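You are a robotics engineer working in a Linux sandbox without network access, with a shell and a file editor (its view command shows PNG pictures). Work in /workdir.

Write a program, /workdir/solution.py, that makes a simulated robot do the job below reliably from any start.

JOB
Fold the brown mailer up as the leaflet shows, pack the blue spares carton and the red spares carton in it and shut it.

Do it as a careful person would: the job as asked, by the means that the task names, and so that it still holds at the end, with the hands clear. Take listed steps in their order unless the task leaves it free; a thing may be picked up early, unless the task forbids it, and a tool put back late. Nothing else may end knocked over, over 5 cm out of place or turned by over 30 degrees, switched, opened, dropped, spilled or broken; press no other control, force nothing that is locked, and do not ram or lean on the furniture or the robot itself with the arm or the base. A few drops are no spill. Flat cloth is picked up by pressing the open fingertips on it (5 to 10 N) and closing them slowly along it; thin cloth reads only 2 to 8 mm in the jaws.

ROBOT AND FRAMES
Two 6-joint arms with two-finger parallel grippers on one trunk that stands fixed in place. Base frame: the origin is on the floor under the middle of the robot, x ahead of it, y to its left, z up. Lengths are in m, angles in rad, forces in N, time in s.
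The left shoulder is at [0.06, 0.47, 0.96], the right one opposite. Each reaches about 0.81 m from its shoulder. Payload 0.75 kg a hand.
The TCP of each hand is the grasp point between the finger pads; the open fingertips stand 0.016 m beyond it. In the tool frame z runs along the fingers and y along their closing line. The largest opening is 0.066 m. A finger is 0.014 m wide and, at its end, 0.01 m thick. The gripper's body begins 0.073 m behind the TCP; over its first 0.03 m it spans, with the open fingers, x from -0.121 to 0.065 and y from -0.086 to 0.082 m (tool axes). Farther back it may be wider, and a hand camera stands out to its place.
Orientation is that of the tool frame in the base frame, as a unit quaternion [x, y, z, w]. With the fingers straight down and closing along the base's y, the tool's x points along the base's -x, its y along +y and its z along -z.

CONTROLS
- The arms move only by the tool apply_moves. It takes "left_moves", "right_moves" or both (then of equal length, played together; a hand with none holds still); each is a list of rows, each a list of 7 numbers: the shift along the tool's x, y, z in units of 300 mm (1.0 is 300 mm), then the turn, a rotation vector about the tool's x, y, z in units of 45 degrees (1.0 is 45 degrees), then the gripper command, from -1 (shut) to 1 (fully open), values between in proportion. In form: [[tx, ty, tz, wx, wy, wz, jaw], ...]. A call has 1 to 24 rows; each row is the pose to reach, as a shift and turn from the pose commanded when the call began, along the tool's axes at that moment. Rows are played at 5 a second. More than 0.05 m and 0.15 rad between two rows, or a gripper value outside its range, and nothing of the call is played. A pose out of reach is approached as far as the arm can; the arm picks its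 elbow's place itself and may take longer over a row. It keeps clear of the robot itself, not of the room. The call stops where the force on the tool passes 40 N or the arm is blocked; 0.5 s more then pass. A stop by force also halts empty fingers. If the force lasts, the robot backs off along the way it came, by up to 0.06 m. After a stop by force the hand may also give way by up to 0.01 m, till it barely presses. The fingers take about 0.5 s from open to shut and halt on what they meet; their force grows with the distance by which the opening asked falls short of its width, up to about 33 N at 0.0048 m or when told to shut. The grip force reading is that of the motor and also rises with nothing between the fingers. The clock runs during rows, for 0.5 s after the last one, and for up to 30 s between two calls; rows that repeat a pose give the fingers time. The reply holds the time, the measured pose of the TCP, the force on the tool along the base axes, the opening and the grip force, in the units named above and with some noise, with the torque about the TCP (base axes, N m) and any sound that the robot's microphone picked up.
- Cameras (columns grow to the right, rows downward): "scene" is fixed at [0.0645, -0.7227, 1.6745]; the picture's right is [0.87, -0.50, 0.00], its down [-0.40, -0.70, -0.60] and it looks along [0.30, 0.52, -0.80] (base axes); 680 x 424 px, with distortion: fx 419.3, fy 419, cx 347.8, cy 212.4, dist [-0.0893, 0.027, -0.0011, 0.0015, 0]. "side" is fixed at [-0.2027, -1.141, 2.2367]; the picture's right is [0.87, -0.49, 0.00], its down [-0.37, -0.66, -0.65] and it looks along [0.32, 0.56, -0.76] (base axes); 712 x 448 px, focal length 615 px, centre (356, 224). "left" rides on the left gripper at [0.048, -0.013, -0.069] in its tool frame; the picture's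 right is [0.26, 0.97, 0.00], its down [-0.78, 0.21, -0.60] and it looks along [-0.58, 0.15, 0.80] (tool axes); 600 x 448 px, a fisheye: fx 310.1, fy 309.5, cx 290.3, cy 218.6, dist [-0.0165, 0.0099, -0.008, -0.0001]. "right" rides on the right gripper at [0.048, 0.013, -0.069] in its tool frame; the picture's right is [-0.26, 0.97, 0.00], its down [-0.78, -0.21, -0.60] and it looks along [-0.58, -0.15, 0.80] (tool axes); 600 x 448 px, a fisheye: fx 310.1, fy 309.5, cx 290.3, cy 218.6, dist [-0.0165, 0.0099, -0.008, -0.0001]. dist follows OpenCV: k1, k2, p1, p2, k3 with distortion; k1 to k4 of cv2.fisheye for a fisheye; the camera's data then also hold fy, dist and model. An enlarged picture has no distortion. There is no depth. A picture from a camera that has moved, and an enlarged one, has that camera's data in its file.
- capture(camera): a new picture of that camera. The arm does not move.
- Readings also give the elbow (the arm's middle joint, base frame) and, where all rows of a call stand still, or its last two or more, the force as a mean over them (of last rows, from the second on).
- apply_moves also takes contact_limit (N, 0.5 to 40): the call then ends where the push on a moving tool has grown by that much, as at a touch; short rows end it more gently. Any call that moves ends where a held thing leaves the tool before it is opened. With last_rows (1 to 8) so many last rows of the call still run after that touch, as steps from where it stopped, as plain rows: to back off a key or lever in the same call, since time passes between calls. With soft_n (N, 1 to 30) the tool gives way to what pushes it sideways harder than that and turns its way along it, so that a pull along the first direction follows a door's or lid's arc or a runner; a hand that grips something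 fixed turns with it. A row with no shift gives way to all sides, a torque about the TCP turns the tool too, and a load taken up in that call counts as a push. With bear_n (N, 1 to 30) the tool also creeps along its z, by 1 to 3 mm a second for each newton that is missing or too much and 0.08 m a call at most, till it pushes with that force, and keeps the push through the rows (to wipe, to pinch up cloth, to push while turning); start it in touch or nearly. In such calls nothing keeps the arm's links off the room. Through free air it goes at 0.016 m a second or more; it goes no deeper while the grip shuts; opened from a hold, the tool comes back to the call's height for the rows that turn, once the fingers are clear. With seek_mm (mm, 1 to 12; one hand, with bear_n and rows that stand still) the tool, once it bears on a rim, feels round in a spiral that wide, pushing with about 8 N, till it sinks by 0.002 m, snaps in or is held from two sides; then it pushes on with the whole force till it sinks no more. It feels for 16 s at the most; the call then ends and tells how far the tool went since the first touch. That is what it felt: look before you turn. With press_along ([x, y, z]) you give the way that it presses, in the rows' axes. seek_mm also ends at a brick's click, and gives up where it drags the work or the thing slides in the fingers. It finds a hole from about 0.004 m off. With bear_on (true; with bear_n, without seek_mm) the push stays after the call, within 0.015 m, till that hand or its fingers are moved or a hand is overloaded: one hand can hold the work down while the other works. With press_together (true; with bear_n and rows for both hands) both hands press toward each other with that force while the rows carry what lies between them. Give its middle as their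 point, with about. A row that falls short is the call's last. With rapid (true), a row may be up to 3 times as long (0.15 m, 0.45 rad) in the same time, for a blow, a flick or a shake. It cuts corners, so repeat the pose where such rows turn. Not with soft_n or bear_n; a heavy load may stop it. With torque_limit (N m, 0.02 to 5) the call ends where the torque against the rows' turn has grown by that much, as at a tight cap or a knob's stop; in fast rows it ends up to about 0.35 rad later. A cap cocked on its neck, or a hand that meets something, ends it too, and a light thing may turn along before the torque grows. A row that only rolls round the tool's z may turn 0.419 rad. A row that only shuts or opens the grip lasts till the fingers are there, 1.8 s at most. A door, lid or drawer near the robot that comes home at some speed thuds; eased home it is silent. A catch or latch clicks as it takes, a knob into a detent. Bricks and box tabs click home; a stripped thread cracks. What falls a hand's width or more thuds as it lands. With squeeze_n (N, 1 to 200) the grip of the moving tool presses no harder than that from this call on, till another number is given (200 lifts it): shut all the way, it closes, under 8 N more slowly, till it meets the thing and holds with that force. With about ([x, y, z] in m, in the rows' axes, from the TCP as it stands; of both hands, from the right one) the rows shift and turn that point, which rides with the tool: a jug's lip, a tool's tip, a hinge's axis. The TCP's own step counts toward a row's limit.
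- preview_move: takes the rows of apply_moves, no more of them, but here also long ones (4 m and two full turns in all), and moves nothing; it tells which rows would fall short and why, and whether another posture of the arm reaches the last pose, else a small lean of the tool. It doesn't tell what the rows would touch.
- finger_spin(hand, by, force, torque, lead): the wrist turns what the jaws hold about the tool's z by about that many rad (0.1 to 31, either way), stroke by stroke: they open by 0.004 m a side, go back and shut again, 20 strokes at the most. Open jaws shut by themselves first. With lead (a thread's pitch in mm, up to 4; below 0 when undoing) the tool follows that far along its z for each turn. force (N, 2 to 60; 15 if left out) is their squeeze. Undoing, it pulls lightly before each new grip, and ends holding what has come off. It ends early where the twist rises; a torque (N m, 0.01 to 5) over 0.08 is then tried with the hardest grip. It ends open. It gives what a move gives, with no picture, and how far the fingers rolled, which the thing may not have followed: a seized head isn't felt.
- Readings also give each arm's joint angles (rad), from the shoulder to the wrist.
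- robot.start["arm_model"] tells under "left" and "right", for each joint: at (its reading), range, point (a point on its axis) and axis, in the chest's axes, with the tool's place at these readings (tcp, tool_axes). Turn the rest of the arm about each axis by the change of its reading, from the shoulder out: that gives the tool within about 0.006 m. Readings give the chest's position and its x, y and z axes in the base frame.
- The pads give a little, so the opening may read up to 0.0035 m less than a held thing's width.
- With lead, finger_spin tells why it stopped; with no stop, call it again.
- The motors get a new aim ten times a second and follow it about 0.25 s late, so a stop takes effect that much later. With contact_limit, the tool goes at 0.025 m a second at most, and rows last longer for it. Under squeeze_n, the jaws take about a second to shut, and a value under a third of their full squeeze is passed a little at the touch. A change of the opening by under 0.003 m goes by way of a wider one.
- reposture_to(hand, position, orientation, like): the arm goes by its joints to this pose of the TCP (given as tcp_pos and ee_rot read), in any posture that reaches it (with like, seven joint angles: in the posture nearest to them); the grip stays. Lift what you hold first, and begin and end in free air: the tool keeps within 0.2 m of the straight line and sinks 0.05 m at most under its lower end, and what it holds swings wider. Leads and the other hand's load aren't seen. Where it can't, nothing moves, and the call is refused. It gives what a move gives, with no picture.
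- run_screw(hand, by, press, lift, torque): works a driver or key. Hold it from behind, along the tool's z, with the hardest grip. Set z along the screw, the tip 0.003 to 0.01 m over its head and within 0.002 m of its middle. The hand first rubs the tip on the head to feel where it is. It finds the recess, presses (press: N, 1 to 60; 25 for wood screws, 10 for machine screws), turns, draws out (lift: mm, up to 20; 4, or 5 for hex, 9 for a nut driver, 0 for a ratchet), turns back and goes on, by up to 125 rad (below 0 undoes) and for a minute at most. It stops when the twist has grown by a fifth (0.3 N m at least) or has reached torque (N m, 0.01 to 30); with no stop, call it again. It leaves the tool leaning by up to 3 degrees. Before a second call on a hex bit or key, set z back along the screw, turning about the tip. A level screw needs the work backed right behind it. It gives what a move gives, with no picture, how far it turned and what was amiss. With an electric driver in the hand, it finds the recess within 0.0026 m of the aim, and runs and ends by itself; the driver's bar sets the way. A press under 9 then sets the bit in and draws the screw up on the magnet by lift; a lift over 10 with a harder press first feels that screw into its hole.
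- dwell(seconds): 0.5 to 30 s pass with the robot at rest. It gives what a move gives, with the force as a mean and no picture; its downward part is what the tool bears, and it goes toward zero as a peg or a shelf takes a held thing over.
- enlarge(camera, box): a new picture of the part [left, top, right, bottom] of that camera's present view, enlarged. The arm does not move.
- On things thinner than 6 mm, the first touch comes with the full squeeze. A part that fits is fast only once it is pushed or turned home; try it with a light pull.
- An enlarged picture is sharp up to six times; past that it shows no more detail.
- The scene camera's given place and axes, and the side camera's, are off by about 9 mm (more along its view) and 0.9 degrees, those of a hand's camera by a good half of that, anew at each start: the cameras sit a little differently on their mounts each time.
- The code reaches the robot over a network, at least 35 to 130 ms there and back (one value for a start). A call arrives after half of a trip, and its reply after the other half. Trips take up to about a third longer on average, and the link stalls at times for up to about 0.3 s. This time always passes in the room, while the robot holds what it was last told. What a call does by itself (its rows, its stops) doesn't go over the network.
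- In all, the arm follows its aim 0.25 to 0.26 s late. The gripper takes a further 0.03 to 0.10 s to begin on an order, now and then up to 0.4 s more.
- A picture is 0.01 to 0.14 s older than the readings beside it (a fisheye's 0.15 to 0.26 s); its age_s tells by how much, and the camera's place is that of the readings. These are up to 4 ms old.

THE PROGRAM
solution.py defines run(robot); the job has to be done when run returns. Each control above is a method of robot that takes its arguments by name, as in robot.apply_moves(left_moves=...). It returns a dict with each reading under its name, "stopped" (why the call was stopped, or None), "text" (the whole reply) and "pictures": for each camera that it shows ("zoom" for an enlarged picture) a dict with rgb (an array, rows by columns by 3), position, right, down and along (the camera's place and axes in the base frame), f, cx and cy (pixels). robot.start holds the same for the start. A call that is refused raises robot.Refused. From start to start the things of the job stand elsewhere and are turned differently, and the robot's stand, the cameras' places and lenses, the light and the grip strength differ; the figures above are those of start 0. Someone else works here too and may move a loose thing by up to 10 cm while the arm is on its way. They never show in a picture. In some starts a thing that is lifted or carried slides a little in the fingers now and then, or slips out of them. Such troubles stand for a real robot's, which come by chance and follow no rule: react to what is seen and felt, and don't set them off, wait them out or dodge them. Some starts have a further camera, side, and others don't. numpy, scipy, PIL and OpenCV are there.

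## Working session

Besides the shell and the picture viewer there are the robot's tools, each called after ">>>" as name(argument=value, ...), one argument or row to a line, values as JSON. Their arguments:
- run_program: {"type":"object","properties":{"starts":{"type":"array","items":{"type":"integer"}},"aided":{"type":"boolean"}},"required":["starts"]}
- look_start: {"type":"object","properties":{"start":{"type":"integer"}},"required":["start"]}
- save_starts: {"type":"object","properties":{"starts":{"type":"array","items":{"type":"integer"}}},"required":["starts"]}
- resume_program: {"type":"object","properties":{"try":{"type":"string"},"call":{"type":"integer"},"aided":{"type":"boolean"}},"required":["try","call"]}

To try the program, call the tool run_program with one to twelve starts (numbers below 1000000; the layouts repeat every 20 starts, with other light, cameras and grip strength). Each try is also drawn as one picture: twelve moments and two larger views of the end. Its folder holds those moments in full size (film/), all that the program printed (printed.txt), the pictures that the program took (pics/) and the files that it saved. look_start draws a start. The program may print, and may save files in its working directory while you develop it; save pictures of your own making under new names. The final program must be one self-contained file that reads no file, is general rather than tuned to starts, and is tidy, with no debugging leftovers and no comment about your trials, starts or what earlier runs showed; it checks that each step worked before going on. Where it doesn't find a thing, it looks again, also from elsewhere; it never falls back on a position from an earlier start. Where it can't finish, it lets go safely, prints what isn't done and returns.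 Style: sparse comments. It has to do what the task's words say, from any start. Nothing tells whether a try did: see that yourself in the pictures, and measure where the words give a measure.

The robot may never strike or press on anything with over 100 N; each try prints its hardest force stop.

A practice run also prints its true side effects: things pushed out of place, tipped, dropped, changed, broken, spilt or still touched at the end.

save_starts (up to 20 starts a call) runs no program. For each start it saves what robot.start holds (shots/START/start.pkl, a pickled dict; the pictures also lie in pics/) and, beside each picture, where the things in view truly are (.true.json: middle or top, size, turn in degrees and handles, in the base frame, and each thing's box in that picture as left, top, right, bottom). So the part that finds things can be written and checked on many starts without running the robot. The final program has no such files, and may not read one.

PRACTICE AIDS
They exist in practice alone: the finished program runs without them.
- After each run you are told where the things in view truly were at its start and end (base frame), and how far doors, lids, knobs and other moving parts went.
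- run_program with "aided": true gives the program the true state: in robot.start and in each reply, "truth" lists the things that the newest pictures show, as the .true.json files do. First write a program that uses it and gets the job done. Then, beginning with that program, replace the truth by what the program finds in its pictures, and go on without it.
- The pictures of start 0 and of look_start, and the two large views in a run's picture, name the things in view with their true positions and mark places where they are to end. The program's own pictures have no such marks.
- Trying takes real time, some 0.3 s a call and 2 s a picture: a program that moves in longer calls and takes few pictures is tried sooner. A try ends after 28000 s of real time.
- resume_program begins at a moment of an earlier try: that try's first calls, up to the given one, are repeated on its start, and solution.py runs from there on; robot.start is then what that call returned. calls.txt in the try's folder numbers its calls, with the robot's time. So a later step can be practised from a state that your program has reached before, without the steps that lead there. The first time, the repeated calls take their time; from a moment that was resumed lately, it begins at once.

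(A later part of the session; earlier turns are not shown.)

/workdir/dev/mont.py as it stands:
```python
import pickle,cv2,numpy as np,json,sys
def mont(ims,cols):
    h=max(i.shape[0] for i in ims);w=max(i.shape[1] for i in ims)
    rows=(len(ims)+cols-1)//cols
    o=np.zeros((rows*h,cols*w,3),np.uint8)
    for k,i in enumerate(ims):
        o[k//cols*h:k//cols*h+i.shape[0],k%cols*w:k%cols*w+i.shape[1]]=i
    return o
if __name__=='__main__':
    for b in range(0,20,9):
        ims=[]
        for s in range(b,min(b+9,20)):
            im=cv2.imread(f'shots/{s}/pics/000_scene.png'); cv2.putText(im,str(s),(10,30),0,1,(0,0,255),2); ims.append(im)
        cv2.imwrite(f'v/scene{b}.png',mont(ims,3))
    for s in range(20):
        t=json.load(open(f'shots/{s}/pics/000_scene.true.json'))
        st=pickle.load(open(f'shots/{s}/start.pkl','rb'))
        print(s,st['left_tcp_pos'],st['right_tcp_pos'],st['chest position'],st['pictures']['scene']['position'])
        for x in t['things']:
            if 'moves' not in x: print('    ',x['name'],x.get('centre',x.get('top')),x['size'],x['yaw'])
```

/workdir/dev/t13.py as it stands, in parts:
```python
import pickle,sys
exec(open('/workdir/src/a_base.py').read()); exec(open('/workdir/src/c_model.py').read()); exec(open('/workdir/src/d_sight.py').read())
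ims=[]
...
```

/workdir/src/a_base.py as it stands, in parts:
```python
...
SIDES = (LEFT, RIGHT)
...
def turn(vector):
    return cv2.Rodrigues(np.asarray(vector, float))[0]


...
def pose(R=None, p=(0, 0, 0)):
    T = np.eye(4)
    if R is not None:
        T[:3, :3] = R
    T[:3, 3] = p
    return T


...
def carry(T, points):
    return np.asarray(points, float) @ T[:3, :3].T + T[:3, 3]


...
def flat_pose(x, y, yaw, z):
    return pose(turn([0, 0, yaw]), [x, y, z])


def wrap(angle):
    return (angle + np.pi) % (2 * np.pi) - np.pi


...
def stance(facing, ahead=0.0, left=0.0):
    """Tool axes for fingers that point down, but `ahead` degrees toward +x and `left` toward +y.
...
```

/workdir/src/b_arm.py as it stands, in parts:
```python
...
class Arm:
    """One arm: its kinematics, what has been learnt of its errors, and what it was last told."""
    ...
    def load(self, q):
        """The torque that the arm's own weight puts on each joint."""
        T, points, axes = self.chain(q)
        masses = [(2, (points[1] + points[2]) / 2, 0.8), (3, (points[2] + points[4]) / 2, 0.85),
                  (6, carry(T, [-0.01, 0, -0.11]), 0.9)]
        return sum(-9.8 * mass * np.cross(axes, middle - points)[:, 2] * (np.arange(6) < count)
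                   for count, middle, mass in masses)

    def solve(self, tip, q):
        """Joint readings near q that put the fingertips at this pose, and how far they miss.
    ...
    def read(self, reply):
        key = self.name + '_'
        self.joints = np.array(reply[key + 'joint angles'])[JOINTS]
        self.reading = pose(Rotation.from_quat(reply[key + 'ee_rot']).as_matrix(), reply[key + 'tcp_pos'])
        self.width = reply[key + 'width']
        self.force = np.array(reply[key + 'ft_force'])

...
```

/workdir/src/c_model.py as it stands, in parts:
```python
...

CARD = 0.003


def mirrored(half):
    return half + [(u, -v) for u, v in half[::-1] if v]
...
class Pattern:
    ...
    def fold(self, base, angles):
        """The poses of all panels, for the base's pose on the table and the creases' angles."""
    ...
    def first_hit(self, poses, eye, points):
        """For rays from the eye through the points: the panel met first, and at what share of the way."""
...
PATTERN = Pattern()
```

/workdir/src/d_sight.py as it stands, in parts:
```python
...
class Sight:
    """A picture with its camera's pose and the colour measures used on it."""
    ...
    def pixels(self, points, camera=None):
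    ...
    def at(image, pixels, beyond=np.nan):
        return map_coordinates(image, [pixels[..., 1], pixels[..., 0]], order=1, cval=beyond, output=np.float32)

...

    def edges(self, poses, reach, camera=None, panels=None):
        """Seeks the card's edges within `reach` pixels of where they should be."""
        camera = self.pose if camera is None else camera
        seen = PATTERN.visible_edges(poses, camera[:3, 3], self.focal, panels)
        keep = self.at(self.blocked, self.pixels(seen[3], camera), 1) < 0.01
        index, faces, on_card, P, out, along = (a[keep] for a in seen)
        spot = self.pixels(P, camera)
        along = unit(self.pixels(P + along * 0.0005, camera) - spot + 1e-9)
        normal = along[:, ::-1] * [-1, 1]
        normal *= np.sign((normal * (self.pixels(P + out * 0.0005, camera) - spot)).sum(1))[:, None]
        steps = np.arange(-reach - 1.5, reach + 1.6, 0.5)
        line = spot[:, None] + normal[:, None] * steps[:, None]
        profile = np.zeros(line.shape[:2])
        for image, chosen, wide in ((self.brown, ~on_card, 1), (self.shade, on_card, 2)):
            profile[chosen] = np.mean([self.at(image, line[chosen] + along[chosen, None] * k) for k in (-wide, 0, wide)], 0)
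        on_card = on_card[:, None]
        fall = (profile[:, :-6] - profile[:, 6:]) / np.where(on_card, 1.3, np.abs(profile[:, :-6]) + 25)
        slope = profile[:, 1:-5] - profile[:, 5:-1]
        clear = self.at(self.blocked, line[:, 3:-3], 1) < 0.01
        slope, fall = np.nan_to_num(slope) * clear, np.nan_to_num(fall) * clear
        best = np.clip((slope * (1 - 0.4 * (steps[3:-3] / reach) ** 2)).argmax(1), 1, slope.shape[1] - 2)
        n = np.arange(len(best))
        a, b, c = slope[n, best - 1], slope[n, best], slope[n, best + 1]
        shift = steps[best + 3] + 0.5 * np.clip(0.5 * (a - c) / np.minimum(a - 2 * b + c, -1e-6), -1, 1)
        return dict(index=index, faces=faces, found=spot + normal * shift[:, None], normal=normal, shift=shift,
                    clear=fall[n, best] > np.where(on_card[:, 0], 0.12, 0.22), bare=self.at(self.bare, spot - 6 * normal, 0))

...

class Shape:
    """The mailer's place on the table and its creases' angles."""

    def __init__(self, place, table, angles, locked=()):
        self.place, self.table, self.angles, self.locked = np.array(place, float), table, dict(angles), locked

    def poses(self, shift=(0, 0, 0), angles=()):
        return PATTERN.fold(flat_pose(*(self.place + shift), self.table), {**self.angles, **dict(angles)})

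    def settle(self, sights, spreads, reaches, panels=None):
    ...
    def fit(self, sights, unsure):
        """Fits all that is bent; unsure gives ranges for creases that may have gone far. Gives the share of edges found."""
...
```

View /workdir/v/m.png

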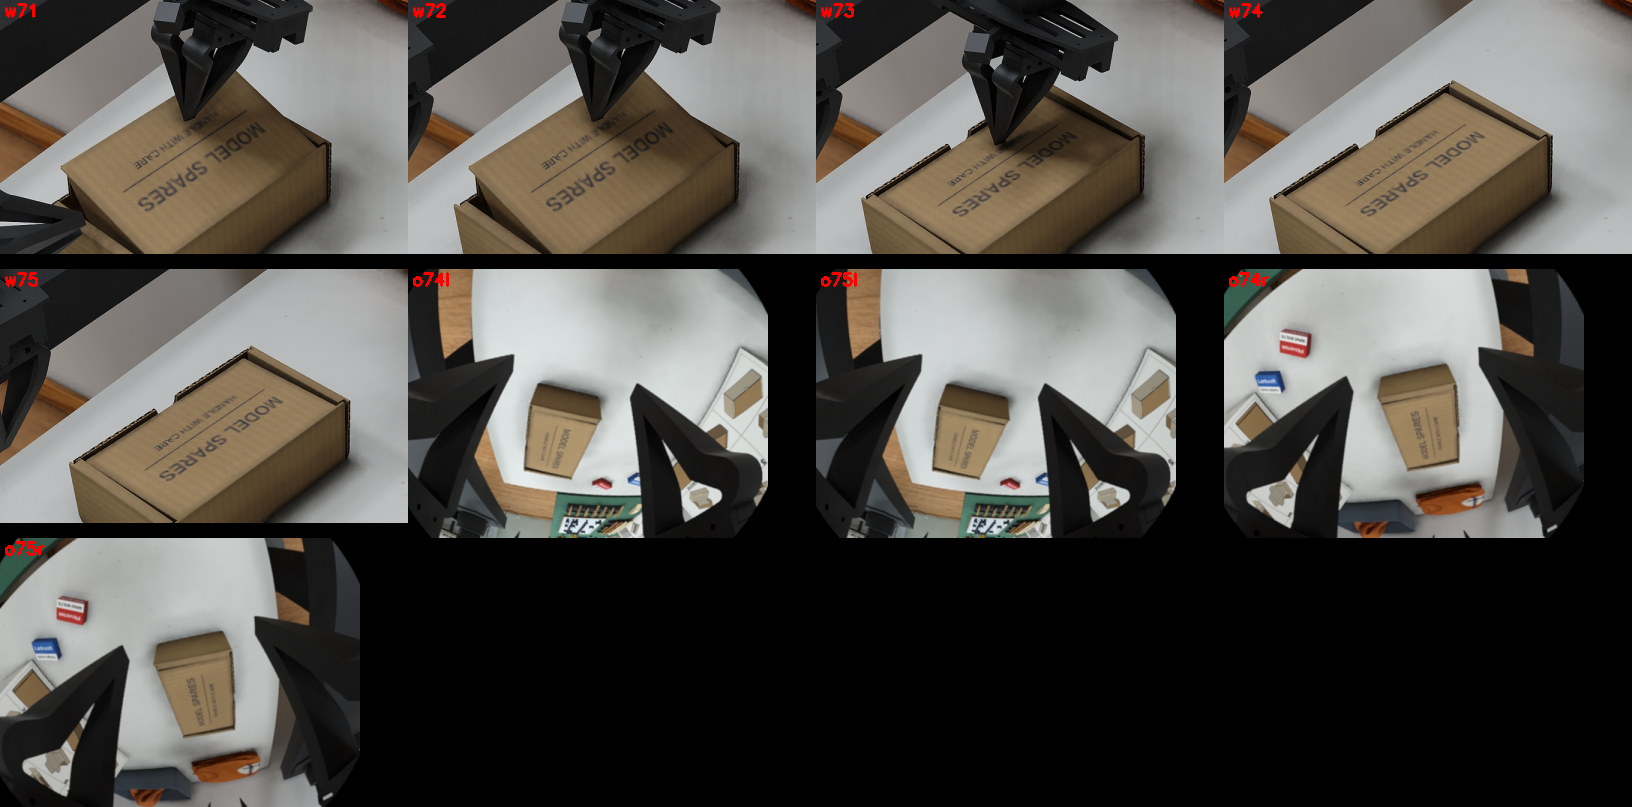

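```bash
cd /workdir
cp -r src src_ctx7a; cat > dev/t23.py <<'E'
import json,glob,pickle,numpy as np
exec(''.join(open(f).read() for f in sorted(glob.glob('/workdir/src/[a-e]_*.py'))))
for s in range(20):
    T={}
    for f in glob.glob('/workdir/shots/%d/**/*.true.json'%s,recursive=True):
        d=json.load(open(f)); d=d if isinstance(d,list) else d.get('things',d)
        for t in d: T[t['name']]=t
    st=pickle.load(open('/workdir/shots/%d/start.pkl'%s,'rb'))
    m=T['brown mailer']; out='%2d M(%.2f %.2f %4d) '%(s,*m['centre'][:2],(m['yaw']+90+180)%360-180)
    for n in('blue','red'):
        t=T[n+' spares carton']; c=np.array(t['centre'])
        res=[]
        for side in SIDES:
            a=Arm(st,side); d=c[:2]-a.shoulder[:2]; h=np.arctan2(d[1],d[0]); ok=None
            for lean in range(0,90,5):
                R=turn([0,0,h])@stance(180,lean,0) if 0 else turn([0,0,h])@stance(0,lean,0)
                q,miss=a.solve(pose(R,[c[0],c[1],.745]),[h,.9,.8,0,1.,0])
                if miss<.001 and q[2]>.5: ok=lean; break
            res.append('%.2f/%s'%(np.linalg.norm(d),ok))
        out+='| %s (%.3f %.3f %4d) L%s R%s '%(n[0],c[0],c[1],t['yaw'],*res)
    print(out, 'side' in st['pictures'])
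print([ (k,v.get('centre'),v.get('size')) for k,v in T.items() if 'mailer' not in k])
E
python3 dev/t23.py
```

```text
 0 M(0.39 0.15   20) | b (0.540 -0.163   89) L0.79/None R0.57/0 | r (0.564 -0.001  158) L0.69/30 R0.69/30  True
 1 M(0.39 0.20    5) | b (0.545 -0.174 -113) L0.81/None R0.57/0 | r (0.545 -0.029  107) L0.70/30 R0.66/20  True
 2 M(0.35 0.13   35) | b (0.419 -0.150   30) L0.72/40 R0.48/0 | r (0.581 -0.140   97) L0.80/None R0.62/10  True
 3 M(0.45 0.16   19) | b (0.406 -0.142  -35) L0.70/35 R0.48/0 | r (0.627 -0.076  154) L0.79/None R0.69/30  True
 4 M(0.32 0.09   -1) | b (0.460 -0.129   98) L0.72/40 R0.53/0 | r (0.529 -0.168  -59) L0.79/None R0.56/0  True
 5 M(0.34 0.09   -2) | b (0.583 -0.125 -164) L0.79/None R0.63/10 | r (0.487 -0.104   35) L0.72/40 R0.56/0  True
 6 M(0.43 0.15  145) | b (0.379 -0.137   68) L0.69/30 R0.46/0 | r (0.558 -0.118 -135) L0.77/None R0.61/5  True
 7 M(0.31 0.06    6) | b (0.460 -0.127   41) L0.72/40 R0.53/0 | r (0.559 -0.122   -5) L0.77/None R0.61/5  True
 8 M(0.35 0.13  -28) | b (0.654 0.114  162) L0.69/30 R0.83/None | r (0.640 -0.074   78) L0.80/None R0.70/35  True
 9 M(0.37 0.09  -18) | b (0.489 -0.146   97) L0.75/None R0.54/0 | r (0.575 -0.145   19) L0.80/None R0.61/5  True
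10 M(0.32 -0.00  -14) | b (0.668 -0.161    6) L0.88/None R0.68/25 | r (0.494 -0.201  148) L0.80/None R0.51/0  True
11 M(0.38 0.07  -18) | b (0.423 -0.163  -91) L0.73/50 R0.48/0 | r (0.667 -0.187   58) L0.89/None R0.67/25  True
12 M(0.40 0.21   -4) | b (0.524 -0.104 -101) L0.74/55 R0.59/0 | r (0.569 0.000  134) L0.69/30 R0.69/30  True
13 M(0.32 0.03   12) | b (0.610 -0.041   20) L0.75/None R0.70/35 | r (0.580 -0.141 -134) L0.80/None R0.62/10  True
14 M(0.39 0.07  147) | b (0.564 -0.021  117) L0.70/35 R0.68/25 | r (0.545 -0.152   12) L0.79/None R0.58/0  True
15 M(0.35 0.13  -29) | b (0.460 -0.100  -68) L0.70/30 R0.54/0 | r (0.611 -0.092 -158) L0.79/None R0.67/25  True
16 M(0.32 0.06    8) | b (0.680 -0.157  -30) L0.88/None R0.69/30 | r (0.618 -0.053  175) L0.76/None R0.70/30  True
17 M(0.37 0.01  137) | b (0.591 -0.102  -75) L0.78/None R0.65/15 | r (0.666 -0.180   34) L0.89/None R0.67/25  True
18 M(0.39 0.13   21) | b (0.570 -0.094   69) L0.76/None R0.63/15 | r (0.680 -0.167   50) L0.89/None R0.69/30  True
19 M(0.35 0.01   25) | b (0.625 -0.107  157) L0.81/None R0.67/25 | r (0.524 -0.144  -38) L0.77/None R0.57/0  True
[('blue spares carton', [0.625, -0.107, 0.748], [0.056, 0.04, 0.017]), ('red spares carton', [0.524, -0.144, 0.748], [0.05, 0.036, 0.017]), ('fifth rib', [0.459, -0.373, 0.762], [0.004, 0.1, 0.02]), ('third rib', [0.491, -0.369, 0.762], [0.004, 0.116, 0.02]), ('seventh rib', [0.523, -0.377, 0.762], [0.004, 0.084, 0.02])]
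```

View /workdir/start0/pics/000_scene.png

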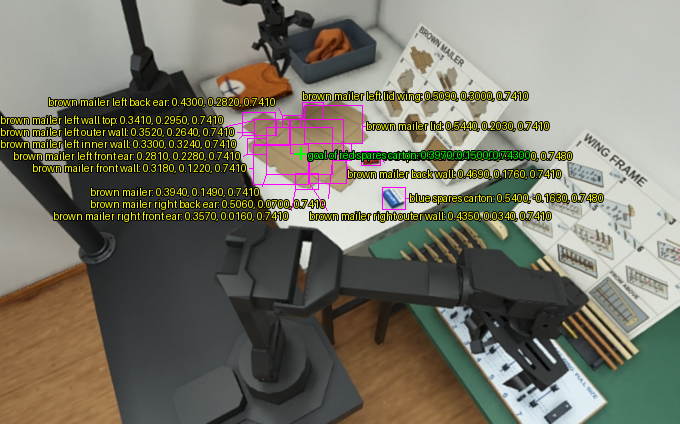

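```bash
cd /workdir && cat > dev/t24.py <<'E'
import json,glob,pickle,sys,numpy as np
sys.path.insert(0,'/workdir/dev')
from mont import *
exec(''.join(open(f).read() for f in sorted(glob.glob('/workdir/src/[a-e]_*.py'))))
ims=[]
def truth(s):
    T={}
    for f in glob.glob('/workdir/shots/%d/**/*.true.json'%s,recursive=True):
        d=json.load(open(f)); d=d if isinstance(d,list) else d.get('things',d)
        for t in d: T[t['name']]=t
    return T
def crop(S,c,w=.05):
    uv=S.pixels(np.array(c)); r=w*S.focal/np.linalg.norm(np.array(c)-S.pose[:3,3])
    M=np.array([[75/r,0,75-uv[0]*75/r],[0,75/r,75-uv[1]*75/r]])
    return cv2.warpAffine(S.lens['rgb'][:,:,::-1].copy(),M,(150,150),flags=cv2.INTER_CUBIC)
for s in range(20):
    T=truth(s); st=pickle.load(open('/workdir/shots/%d/start.pkl'%s,'rb')); S=Sight(st['pictures']['scene'])
    for n in('blue','red'): ims.append(crop(S,T[n+' spares carton']['centre'],.07))
T=truth(19)
for f in sorted(glob.glob('/workdir/runs/05[79]*/o*.pkl'))[::2]:
    for lens,P in pickle.load(open(f,'rb'))[0]:
        S=Sight(lens); S.pose=P
        for n in('blue','red'): ims.append(crop(S,T[n+' spares carton']['centre']))
cv2.imwrite('/workdir/v/m.png',mont(ims[:60],10))
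E
python3 dev/t24.py; ls runs | head -70 | tr '\n' ' '
```

```text
002_start5 003_start5 004_start5 005_start13 006_start13 007_start13 008_start13 009_start13 010_start13 011_start13 012_start19 013_start19 014_start19 015_start19 016_start19 017_start10 017_start19 018_start19 019_start19 020_start19 021_start19 022_start19 023_start19 024_start19 025_start19 026_start19 027_start19 028_start19 029_start19 030_start19 031_start19 032_start19 033_start19 034_start19 035_start19 036_start19 037_start19 038_start19 039_start19 040_start19 041_start19 042_start19 043_start19 044_start19 045_start19 046_start19 047_start19 048_start19 049_start19 050_start19 051_start19 052_start19 053_start19 054_start19 055_start19 056_start19 057_start19 058_start19 059_start19 
```

View /workdir/v/m.png

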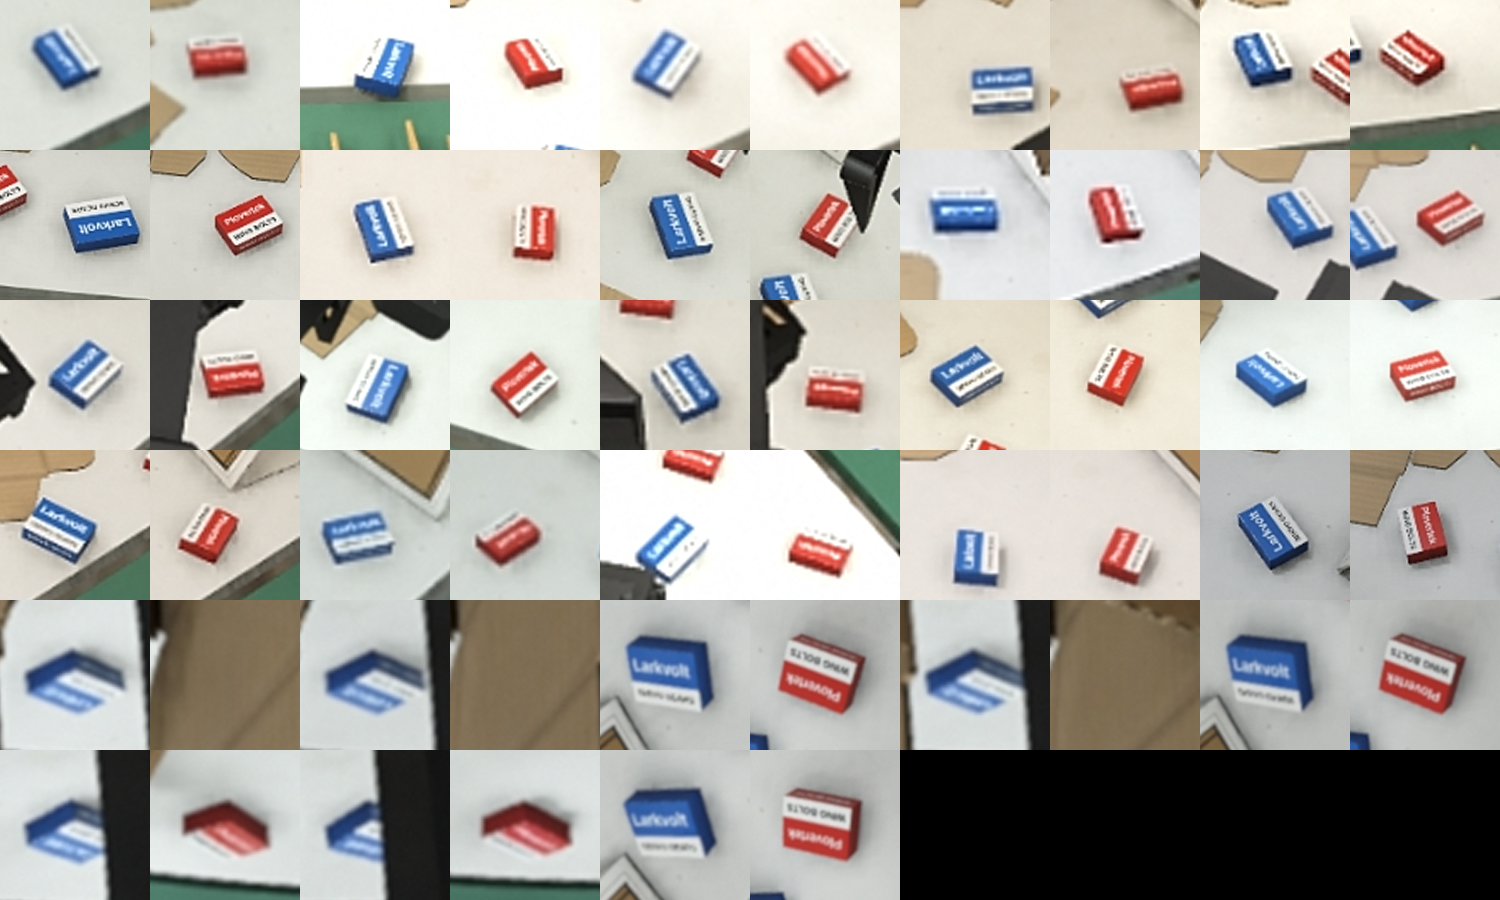

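```bash
cd /workdir && python3 - <<'E'
p='/workdir/src/d_sight.py'; s=open(p).read()
s=s.replace('''    def edges(self, poses, reach''','''    def hue(self, colour):
        """How surely each pixel has a carton's colour."""
        red, green, blue = np.moveaxis(self.rgb, 2, 0)
        if colour == 'blue':
            return np.clip(((blue - red) / (blue + 15) - 0.15) / 0.3, 0, 1) * (blue - green > 0.15 * (blue - red))
        return np.clip(((red - green) / (red + 15) - 0.22) / 0.3, 0, 1) * (green - blue < 0.25 * (red - green))

    def edges(self, poses, reach''')
s=s.replace('''class Shape:
''','''def carton_corners(colour, place, floor):
    """The corners of a carton's top, and those of its bottom."""
    corners = np.array([[u, v, z] for z in (1, 0) for u, v in ((-0.5, -0.5), (0.5, -0.5), (0.5, 0.5), (-0.5, 0.5))])
    return carry(flat_pose(*place, floor), corners * CARTONS[colour] / 1000)


def fit_carton(sight, colour, floor, middle, mailer):
    """Fits the carton's coloured faces near a place; gives how well they match, and its (x, y, yaw)."""
    eye, top = sight.pose[:3, 3], floor + CARTONS[colour][2] / 1000
    span = np.arange(-70, 71) / 1000
    patch = np.stack([*np.meshgrid(middle[0] + span, middle[1] + span), np.full((141, 141), top)], -1)
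    pixels = sight.pixels(patch)
    seen = sight.at(sight.hue(colour), pixels, 0)
    hidden = PATTERN.first_hit(mailer, eye, patch.reshape(-1, 3))[1].reshape(141, 141) < 1
    known = (seen > 0.5) | ((sight.at(sight.blocked, pixels, 1) < 0.01) & ~hidden)

    def drawn(place):
        corners = carton_corners(colour, place, floor) - eye
        spots = ((eye + corners * (top - eye[2]) / corners[:, 2:])[:, :2] - middle) * 1000 + 70
        band = np.vstack([spots[:2], spots[[1, 0]] + WHITE_BAND * (spots[2] - spots[1])])
        image = np.zeros((141, 141), np.uint8)
        for polygon, value in ((spots, 255), (band, 0)):
            cv2.fillConvexPoly(image, cv2.convexHull(np.round(polygon * 16).astype(np.int32)), value, cv2.LINE_AA, 4)
        return image.astype(np.float32) / 255

    def match(place):
        whole = drawn(place)
        shown = whole * known
        return np.minimum(shown, seen).sum() / max(np.maximum(shown, seen).sum(), 0.6 * whole.sum(), 1)

    centre = lambda image: np.array([image.sum(0) @ span, image.sum(1) @ span]) / (image.sum() + 1e-6)
    tried = [np.r_[middle + centre(seen) - centre(drawn([*middle, yaw])), yaw] for yaw in np.radians(np.arange(0, 360, 12))]
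    found = []
    for place in sorted(tried, key=match)[-4:]:
        best = match(place)
        for size in (4, 4, 2, 2, 1, 1, 0.5):
            for step in np.vstack([np.eye(3), -np.eye(3)]) * [0.001, 0.001, 0.03] * size:
                share = match(place + step)
                if share > best:
                    best, place = share, place + step
        found.append((best, *place))
    return max(found)[0], np.array(max(found)[1:])


def seek_carton(sight, colour, floor, mailer):
    """The best fit of a carton anywhere on the table."""
    xs, ys = np.arange(0.18, 0.82, 0.004), np.arange(-0.36, 0.42, 0.004)
    grid = np.stack([*np.meshgrid(xs, ys), np.full((len(ys), len(xs)), floor + 0.012)], -1)
    seen = sight.at(sight.hue(colour), sight.pixels(grid), 0)
    blob = cv2.GaussianBlur(seen, (0, 0), 4) - 1.5 * cv2.GaussianBlur(seen, (0, 0), 11)
    found = [(0.0, None)]
    for _ in range(3):
        _, most, _, (i, j) = cv2.minMaxLoc(blob)
        if most > 0.1:
            found.append(fit_carton(sight, colour, floor, grid[j, i, :2], mailer))
            cv2.circle(blob, (i, j), 12, 0, -1)
    return max(found, key=lambda fit: fit[0])


class Shape:
''')
open(p,'w').write(s)
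p='/workdir/src/c_model.py'; s=open(p).read()
s=s.replace("CARD = 0.003\n","CARD = 0.003\nCARTONS = {'blue': np.array([56, 40, 17]), 'red': np.array([50, 36, 17])}\nWHITE_BAND = 0.4\n")
open(p,'w').write(s)
E
cat > dev/t25.py <<'E'
import json,glob,pickle,sys,time,numpy as np
exec(''.join(open(f).read() for f in sorted(glob.glob('/workdir/src/[a-e]_*.py'))))
if len(sys.argv)>1: WHITE_BAND=float(sys.argv[1])
def truth(s):
    T={}
    for f in glob.glob('/workdir/shots/%d/**/*.true.json'%s,recursive=True):
        d=json.load(open(f)); d=d if isinstance(d,list) else d.get('things',d)
        for t in d: T[t['name']]=t
    return T
def show(S,T,m):
    o=''
    for n in('blue','red'):
        t=T[n+' spares carton']; sh,p=seek_carton(S,n,.74,m)
        o+=' | %s %.2f'%(n[0],sh)+('' if p is None else ' %4.0f %4.0f %4.0f'%(*(p[:2]-t['centre'][:2])*1000,np.degrees(wrap(p[2]-np.radians(t['yaw'])))))
    return o
t0=time.time()
for s in range(20):
    T=truth(s); st=pickle.load(open('/workdir/shots/%d/start.pkl'%s,'rb')); M=T['brown mailer']; m=PATTERN.fold(flat_pose(*M['centre'][:2],np.radians(M['yaw']+90),.74),{})
    print(s,*[k[:2]+show(Sight(p),T,m) for k,p in st['pictures'].items() if k!='left'])
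print(time.time()-t0)
T=truth(19)
for f in sorted(glob.glob('/workdir/runs/05[379]*/o*.pkl'))[::3]:
    d=pickle.load(open(f,'rb'))
    for lens,P in d[0]:
        S=Sight(lens); S.pose=P; print(f[-11:],show(S,T,PATTERN.fold(flat_pose(*d[2],d[3]),d[1])))
E
python3 dev/t25.py
```

```text
0 sc | b 0.76    6   23   -1 | r 0.69    7   25  -11 ri | b 0.82   43   41   -6 | r 0.00 si | b 0.75   -9   -9   -2 | r 0.71  -10   -8   -5
1 sc | b 0.86    9   12    2 | r 0.70   10   20   -2 ri | b 0.66    6  -45   -4 | r 0.00 si | b 0.62   12  -14  175 | r 0.00
2 sc | b 0.63  -10   30 -174 | r 0.57    2   15    1 ri | b 0.72   37    3    6 | r 0.70   44   24    6 si | b 0.63   -4  -14    3 | r 0.38   -2  -13   -4
3 sc | b 0.49   20  -15  180 | r 0.67   10  -26   -5 ri | b 0.00 | r 0.00 si | b 0.53   15   28  179 | r 0.72    6   18   -4
4 sc | b 0.77   -6   27   -2 | r 0.54   -8   25   -2 ri | b 0.87   -6   -2    2 | r 0.67   -4   -0    3 si | b 0.53  -10   -8 -173 | r 0.71    6   -5    2
5 sc | b 0.89   23    6    0 | r 0.68   21    3    1 ri | b 0.73    9  -17   -1 | r 0.68   10  -18   -1 si | b 0.68   15   -2   -1 | r 0.75   14   -2    3
6 sc | b 0.77    5   -7   -1 | r 0.62    0  -10   -4 ri | b 0.00 | r 0.00 si | b 0.59  -11    7 -175 | r 0.68    6    1    0
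7 sc | b 0.86    4   -5   -1 | r 0.69    4   -6    1 ri | b 0.80   10  -11    1 | r 0.59    5  -12    7 si | b 0.67   -5  -14   -1 | r 0.38   -7  -15    8
8 sc | b 0.83   -0   23   -4 | r 0.65   -1   16   -3 ri | b 0.00 | r 0.00 si | b 0.62    7    9   -1 | r 0.68    8    4    3
9 sc | b 0.82   26    5   -3 | r 0.52   26    1    2 ri | b 0.00 | r 0.00 si | b 0.26   17   15   23 | r 0.58   11   -8   -0
10 sc | b 0.69    8   -6    1 | r 0.76    6   -2   -1 ri | b 0.78    5  -10   -0 | r 0.73    5   -7    0 si | b 0.26    1   17  -33 | r 0.00
11 sc | b 0.73    6  -11    3 | r 0.61    3   -9    1 ri | b 0.78  -10   23    0 | r 0.77   -7   16   -2 si | b 0.60    6   -8  176 | r 0.64  -11   -8   -1
12 sc | b 0.61   16  -20  173 | r 0.67   -3  -16    1 ri | b 0.77   18  -14   -0 | r 0.79   23  -11   -0 si | b 0.73    0   -5   -0 | r 0.70    1   -4    1
13 sc | b 0.57  -15   18 -171 | r 0.71   -8    5    3 ri | b 0.62    1    6    2 | r 0.37   -5    9   -5 si | b 0.47  -19   33 -167 | r 0.62  -12   13    4
14 sc | b 0.81   -3   -1    0 | r 0.53   -1   -1    1 ri | b 0.00 | r 0.69   12    8   -3 si | b 0.74    0   52   -2 | r 0.39    0   46    3
15 sc | b 0.66  -17    5   -1 | r 0.71  -18    4    3 ri | b 0.00 | r 0.00 si | b 0.33   12   24 -162 | r 0.47   -7   14    7
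16 sc | b 0.44  -10   18  159 | r 0.63  -22    3   -0 ri | b 0.00 | r 0.00 si | b 0.68  -10  -18    0 | r 0.71   -9  -18    7
17 sc | b 0.67   -4   26 -172 | r 0.59  -19   19    5 ri | b 0.42  -28  -39  -31 | r 0.00 si | b 0.62   -3    6    1 | r 0.62    1    8    3
18 sc | b 0.70  -10  -40    0 | r 0.57  -13  -36    5 ri | b 0.00 | r 0.00 si | b 0.75    1   -2   -2 | r 0.57    2   -2    9
19 sc | b 0.84    2   -6   -0 | r 0.72    2   -9   -1 ri | b 0.83    7    6   -2 | r 0.54   14   22  168 si | b 0.70  -12    4    1 | r 0.57   -5   17 -173
16.888428688049316
t19/o15.pkl  | b 0.39    4    5  -34 | r 0.00
t19/o15.pkl  | b 0.81    4   -2    1 | r 0.48   11   11 -175
t19/o24.pkl  | b 0.81    5   -2    1 | r 0.50   12   11 -175
t19/o31.pkl  | b 0.81    4   -2    1 | r 0.51   12   10 -175
t19/o35.pkl  | b 0.81    5   -2    1 | r 0.52   11    9 -180
t19/o49.pkl  | b 0.58    6   -7   -3 | r 0.00
t19/o59.pkl  | b 0.56    6   -7   -3 | r 0.00
t19/o59.pkl  | b 0.81    4   -2    1 | r 0.51   11   10 -178
t19/o72.pkl  | b 0.63    7   -8    2 | r 0.64    4  -10  -10
t19/o72.pkl  | b 0.81    3   -2    1 | r 0.51   11   11 -173
```

```bash
cd /workdir && cat > dev/t26.py <<'E'
import json,glob,pickle,sys,time,numpy as np
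sys.path.insert(0,'/workdir/dev')
from mont import *
exec(''.join(open(f).read() for f in sorted(glob.glob('/workdir/src/[a-e]_*.py'))))
exec(open('/workdir/dev/t25.py').read().split('if len(sys.argv)>1')[1].split('\n',1)[1].split('def show')[0])
ims=[]
def pat(S,T):
  for n in('blue','red'):
    t=T[n+' spares carton']; span=np.arange(-150,150)/3000
    P=carry(flat_pose(*t['centre'][:2],np.radians(t['yaw']),.757),np.stack([*np.meshgrid(span,span),np.zeros((300,300))],-1)); px=S.pixels(P).astype(np.float32)
    ims.append(cv2.remap(S.lens['rgb'][:,:,::-1].copy(),px[...,0],px[...,1],cv2.INTER_CUBIC)); ims.append(cv2.cvtColor((S.at(S.hue(n),px,0)*255).astype(np.uint8),cv2.COLOR_GRAY2BGR))
T=truth(19)
lens,P=pickle.load(open(glob.glob('/workdir/runs/057*/o59.pkl')[0],'rb'))[0][1]; S=Sight(lens); S.pose=P; pat(S,T)
for s in(4,12): pat(Sight(pickle.load(open('/workdir/shots/%d/start.pkl'%s,'rb'))['pictures']['right']),truth(s))
cv2.imwrite('/workdir/v/m.png',mont(ims,4))
E
python3 dev/t26.py
```

```text
(no output)
```

View /workdir/v/m.png

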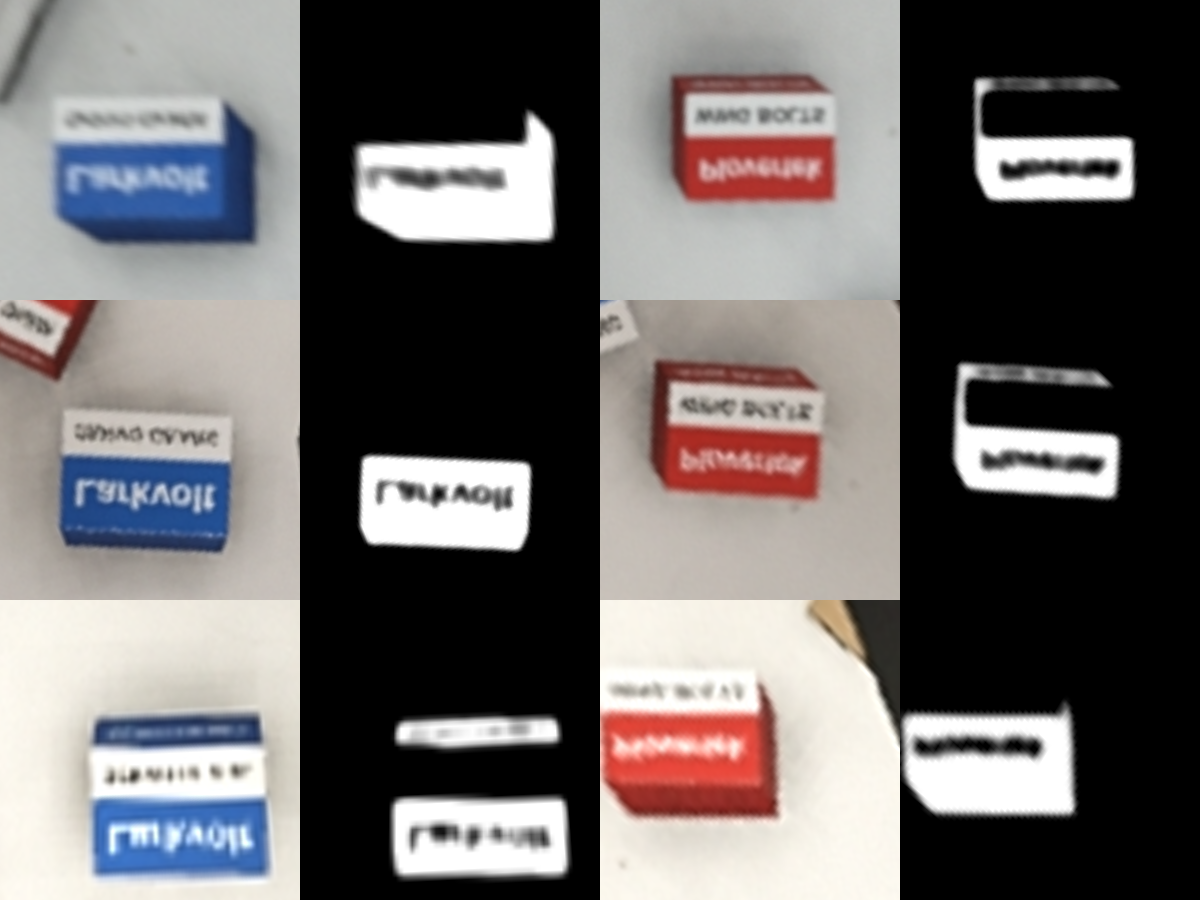

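```bash
cd /workdir && python3 - <<'E'
p='/workdir/src/d_sight.py'; s=open(p).read()
s=s.replace('''        band = np.vstack([spots[:2], spots[[1, 0]] + WHITE_BAND * (spots[2] - spots[1])])
''','''        on_top = lambda shares: spots[0] + np.array(shares) @ (spots[[1, 3]] - spots[0])
''').replace("((spots, 255), (band, 0))","((spots, 255), (on_top(WHITE_BAND), 0), (on_top(LETTERING), 100))")
s=s.replace('''    tried = [np.r_[middle + centre(seen) - centre(drawn([*middle, yaw])), yaw] for yaw in np.radians(np.arange(0, 360, 12))]
    found = []
    for place in sorted(tried, key=match)[-4:]:
        best''','''    found = []
    for yaws in np.radians(np.arange(0, 360, 12)).reshape(6, -1):
        place = max((np.r_[middle + centre(seen) - centre(drawn([*middle, yaw])), yaw] for yaw in yaws), key=match)
        best''')
s=s.replace("    seen = sight.at(sight.hue(colour), pixels, 0)\n","    seen = sight.at(sight.hue(colour), pixels, 0)\n")
open(p,'w').write(s)
p='/workdir/src/c_model.py'; s=open(p).read()
s=s.replace("WHITE_BAND = 0.4\n","WHITE_BAND = [(0, 0), (1, 0), (1, 0.38), (0, 0.38)]\nLETTERING = [(0.11, 0.55), (0.89, 0.55), (0.89, 0.75), (0.11, 0.75)]\n")
open(p,'w').write(s)
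E
python3 dev/t25.py
```

```text
0 sc | b 0.68    5   23   -1 | r 0.66    8   27   -9 ri | b 0.83   43   41   -6 | r 0.00 si | b 0.73  -10   -9   -2 | r 0.69  -10   -9   -4
1 sc | b 0.83    9   12    3 | r 0.73    9   20   -2 ri | b 0.65    7  -45   -3 | r 0.00 si | b 0.64   13  -11  173 | r 0.00
2 sc | b 0.53   -9   30 -174 | r 0.61    1   16   -1 ri | b 0.66   37    4    8 | r 0.73   42   23    5 si | b 0.64   -6  -13    3 | r 0.42   -2  -13   -4
3 sc | b 0.52   25   -7 -179 | r 0.66   10  -26   -5 ri | b 0.00 | r 0.00 si | b 0.62    5   14    5 | r 0.72    7   18   -5
4 sc | b 0.71   -7   28   -3 | r 0.51   -7   25   -4 ri | b 0.83   -6   -2    3 | r 0.66   -3   -0    4 si | b 0.60    8   -5    1 | r 0.72    7   -5    2
5 sc | b 0.83   23    5    1 | r 0.66   21    3    1 ri | b 0.72   10  -17   -1 | r 0.68    8  -17    1 si | b 0.67   15   -2   -1 | r 0.77   13   -1    3
6 sc | b 0.70    4   -7   -2 | r 0.65    2  -10   -3 ri | b 0.00 | r 0.00 si | b 0.57    7    1    1 | r 0.71    7   -0    0
7 sc | b 0.78    4   -5   -1 | r 0.70    4   -5    2 ri | b 0.75    9  -11    2 | r 0.56    6  -10    2 si | b 0.65   -5  -13    0 | r 0.39   -5    2 -168
8 sc | b 0.75   -1   22   -4 | r 0.65   -1   16   -3 ri | b 0.00 | r 0.00 si | b 0.64    7    8   -1 | r 0.70    7    4    1
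9 sc | b 0.77   26    5   -2 | r 0.51   27    2    4 ri | b 0.00 | r 0.00 si | b 0.28   31   -6   21 | r 0.62   10   -6    1
10 sc | b 0.63    8   -6    1 | r 0.74    6   -3   -2 ri | b 0.76    5   -9   -1 | r 0.73    6   -9   -1 si | b 0.29   -1    9   -6 | r 0.00
11 sc | b 0.68    7  -11    4 | r 0.57    2   -8    2 ri | b 0.80  -10   23    0 | r 0.79   -8   16   -2 si | b 0.63  -12   -8    0 | r 0.66  -12   -8   -2
12 sc | b 0.53   -3  -16   -2 | r 0.68   -3  -17   -1 ri | b 0.75   19  -13   -0 | r 0.81   23  -12   -0 si | b 0.75    1   -6    2 | r 0.71    1   -5   -0
13 sc | b 0.57   -6    1    1 | r 0.70   -8    4    3 ri | b 0.60    1    9    1 | r 0.40   -3    8   -3 si | b 0.47  -19   40 -175 | r 0.64  -10   12    3
14 sc | b 0.76   -4   -1   -0 | r 0.53   -3   -0    1 ri | b 0.00 | r 0.73   12    9   -1 si | b 0.77   -1   51   -2 | r 0.41   -0   46    3
15 sc | b 0.60  -17    5   -1 | r 0.70  -18    3    2 ri | b 0.00 | r 0.00 si | b 0.34   18   24 -178 | r 0.50   -6   14    7
16 sc | b 0.48  -23    0    1 | r 0.61  -20    3    3 ri | b 0.00 | r 0.00 si | b 0.67  -10  -17   -1 | r 0.73   -9  -19    8
17 sc | b 0.61  -21   19    2 | r 0.63  -20   19    5 ri | b 0.41  -27  -50   -4 | r 0.00 si | b 0.59   -3    7    1 | r 0.62    0    8    4
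18 sc | b 0.68  -10  -38    0 | r 0.58  -12  -34    5 ri | b 0.00 | r 0.00 si | b 0.75   -0   -2   -2 | r 0.62    1   -2    8
19 sc | b 0.79    2   -6   -0 | r 0.72    3   -8   -1 ri | b 0.80    6    6   -2 | r 0.57    2    8    1 si | b 0.72  -13    3    2 | r 0.58  -12    1   13
17.814203023910522
t19/o15.pkl  | b 0.41    6    2  -33 | r 0.00
t19/o15.pkl  | b 0.79    5   -4    2 | r 0.59    3   -3    0
t19/o24.pkl  | b 0.79    5   -3    1 | r 0.58    2   -3    0
t19/o31.pkl  | b 0.80    4   -3    2 | r 0.59    3   -3    0
t19/o35.pkl  | b 0.80    4   -3    1 | r 0.59    3   -3   -1
t19/o49.pkl  | b 0.59    5   -7   -4 | r 0.00
t19/o59.pkl  | b 0.57    7   -9   -4 | r 0.00
t19/o59.pkl  | b 0.80    3   -3    2 | r 0.60    2   -2   -1
t19/o72.pkl  | b 0.63    7   -9   -0 | r 0.67    4  -10  -12
t19/o72.pkl  | b 0.79    4   -3    2 | r 0.59    3   -3   -1
```

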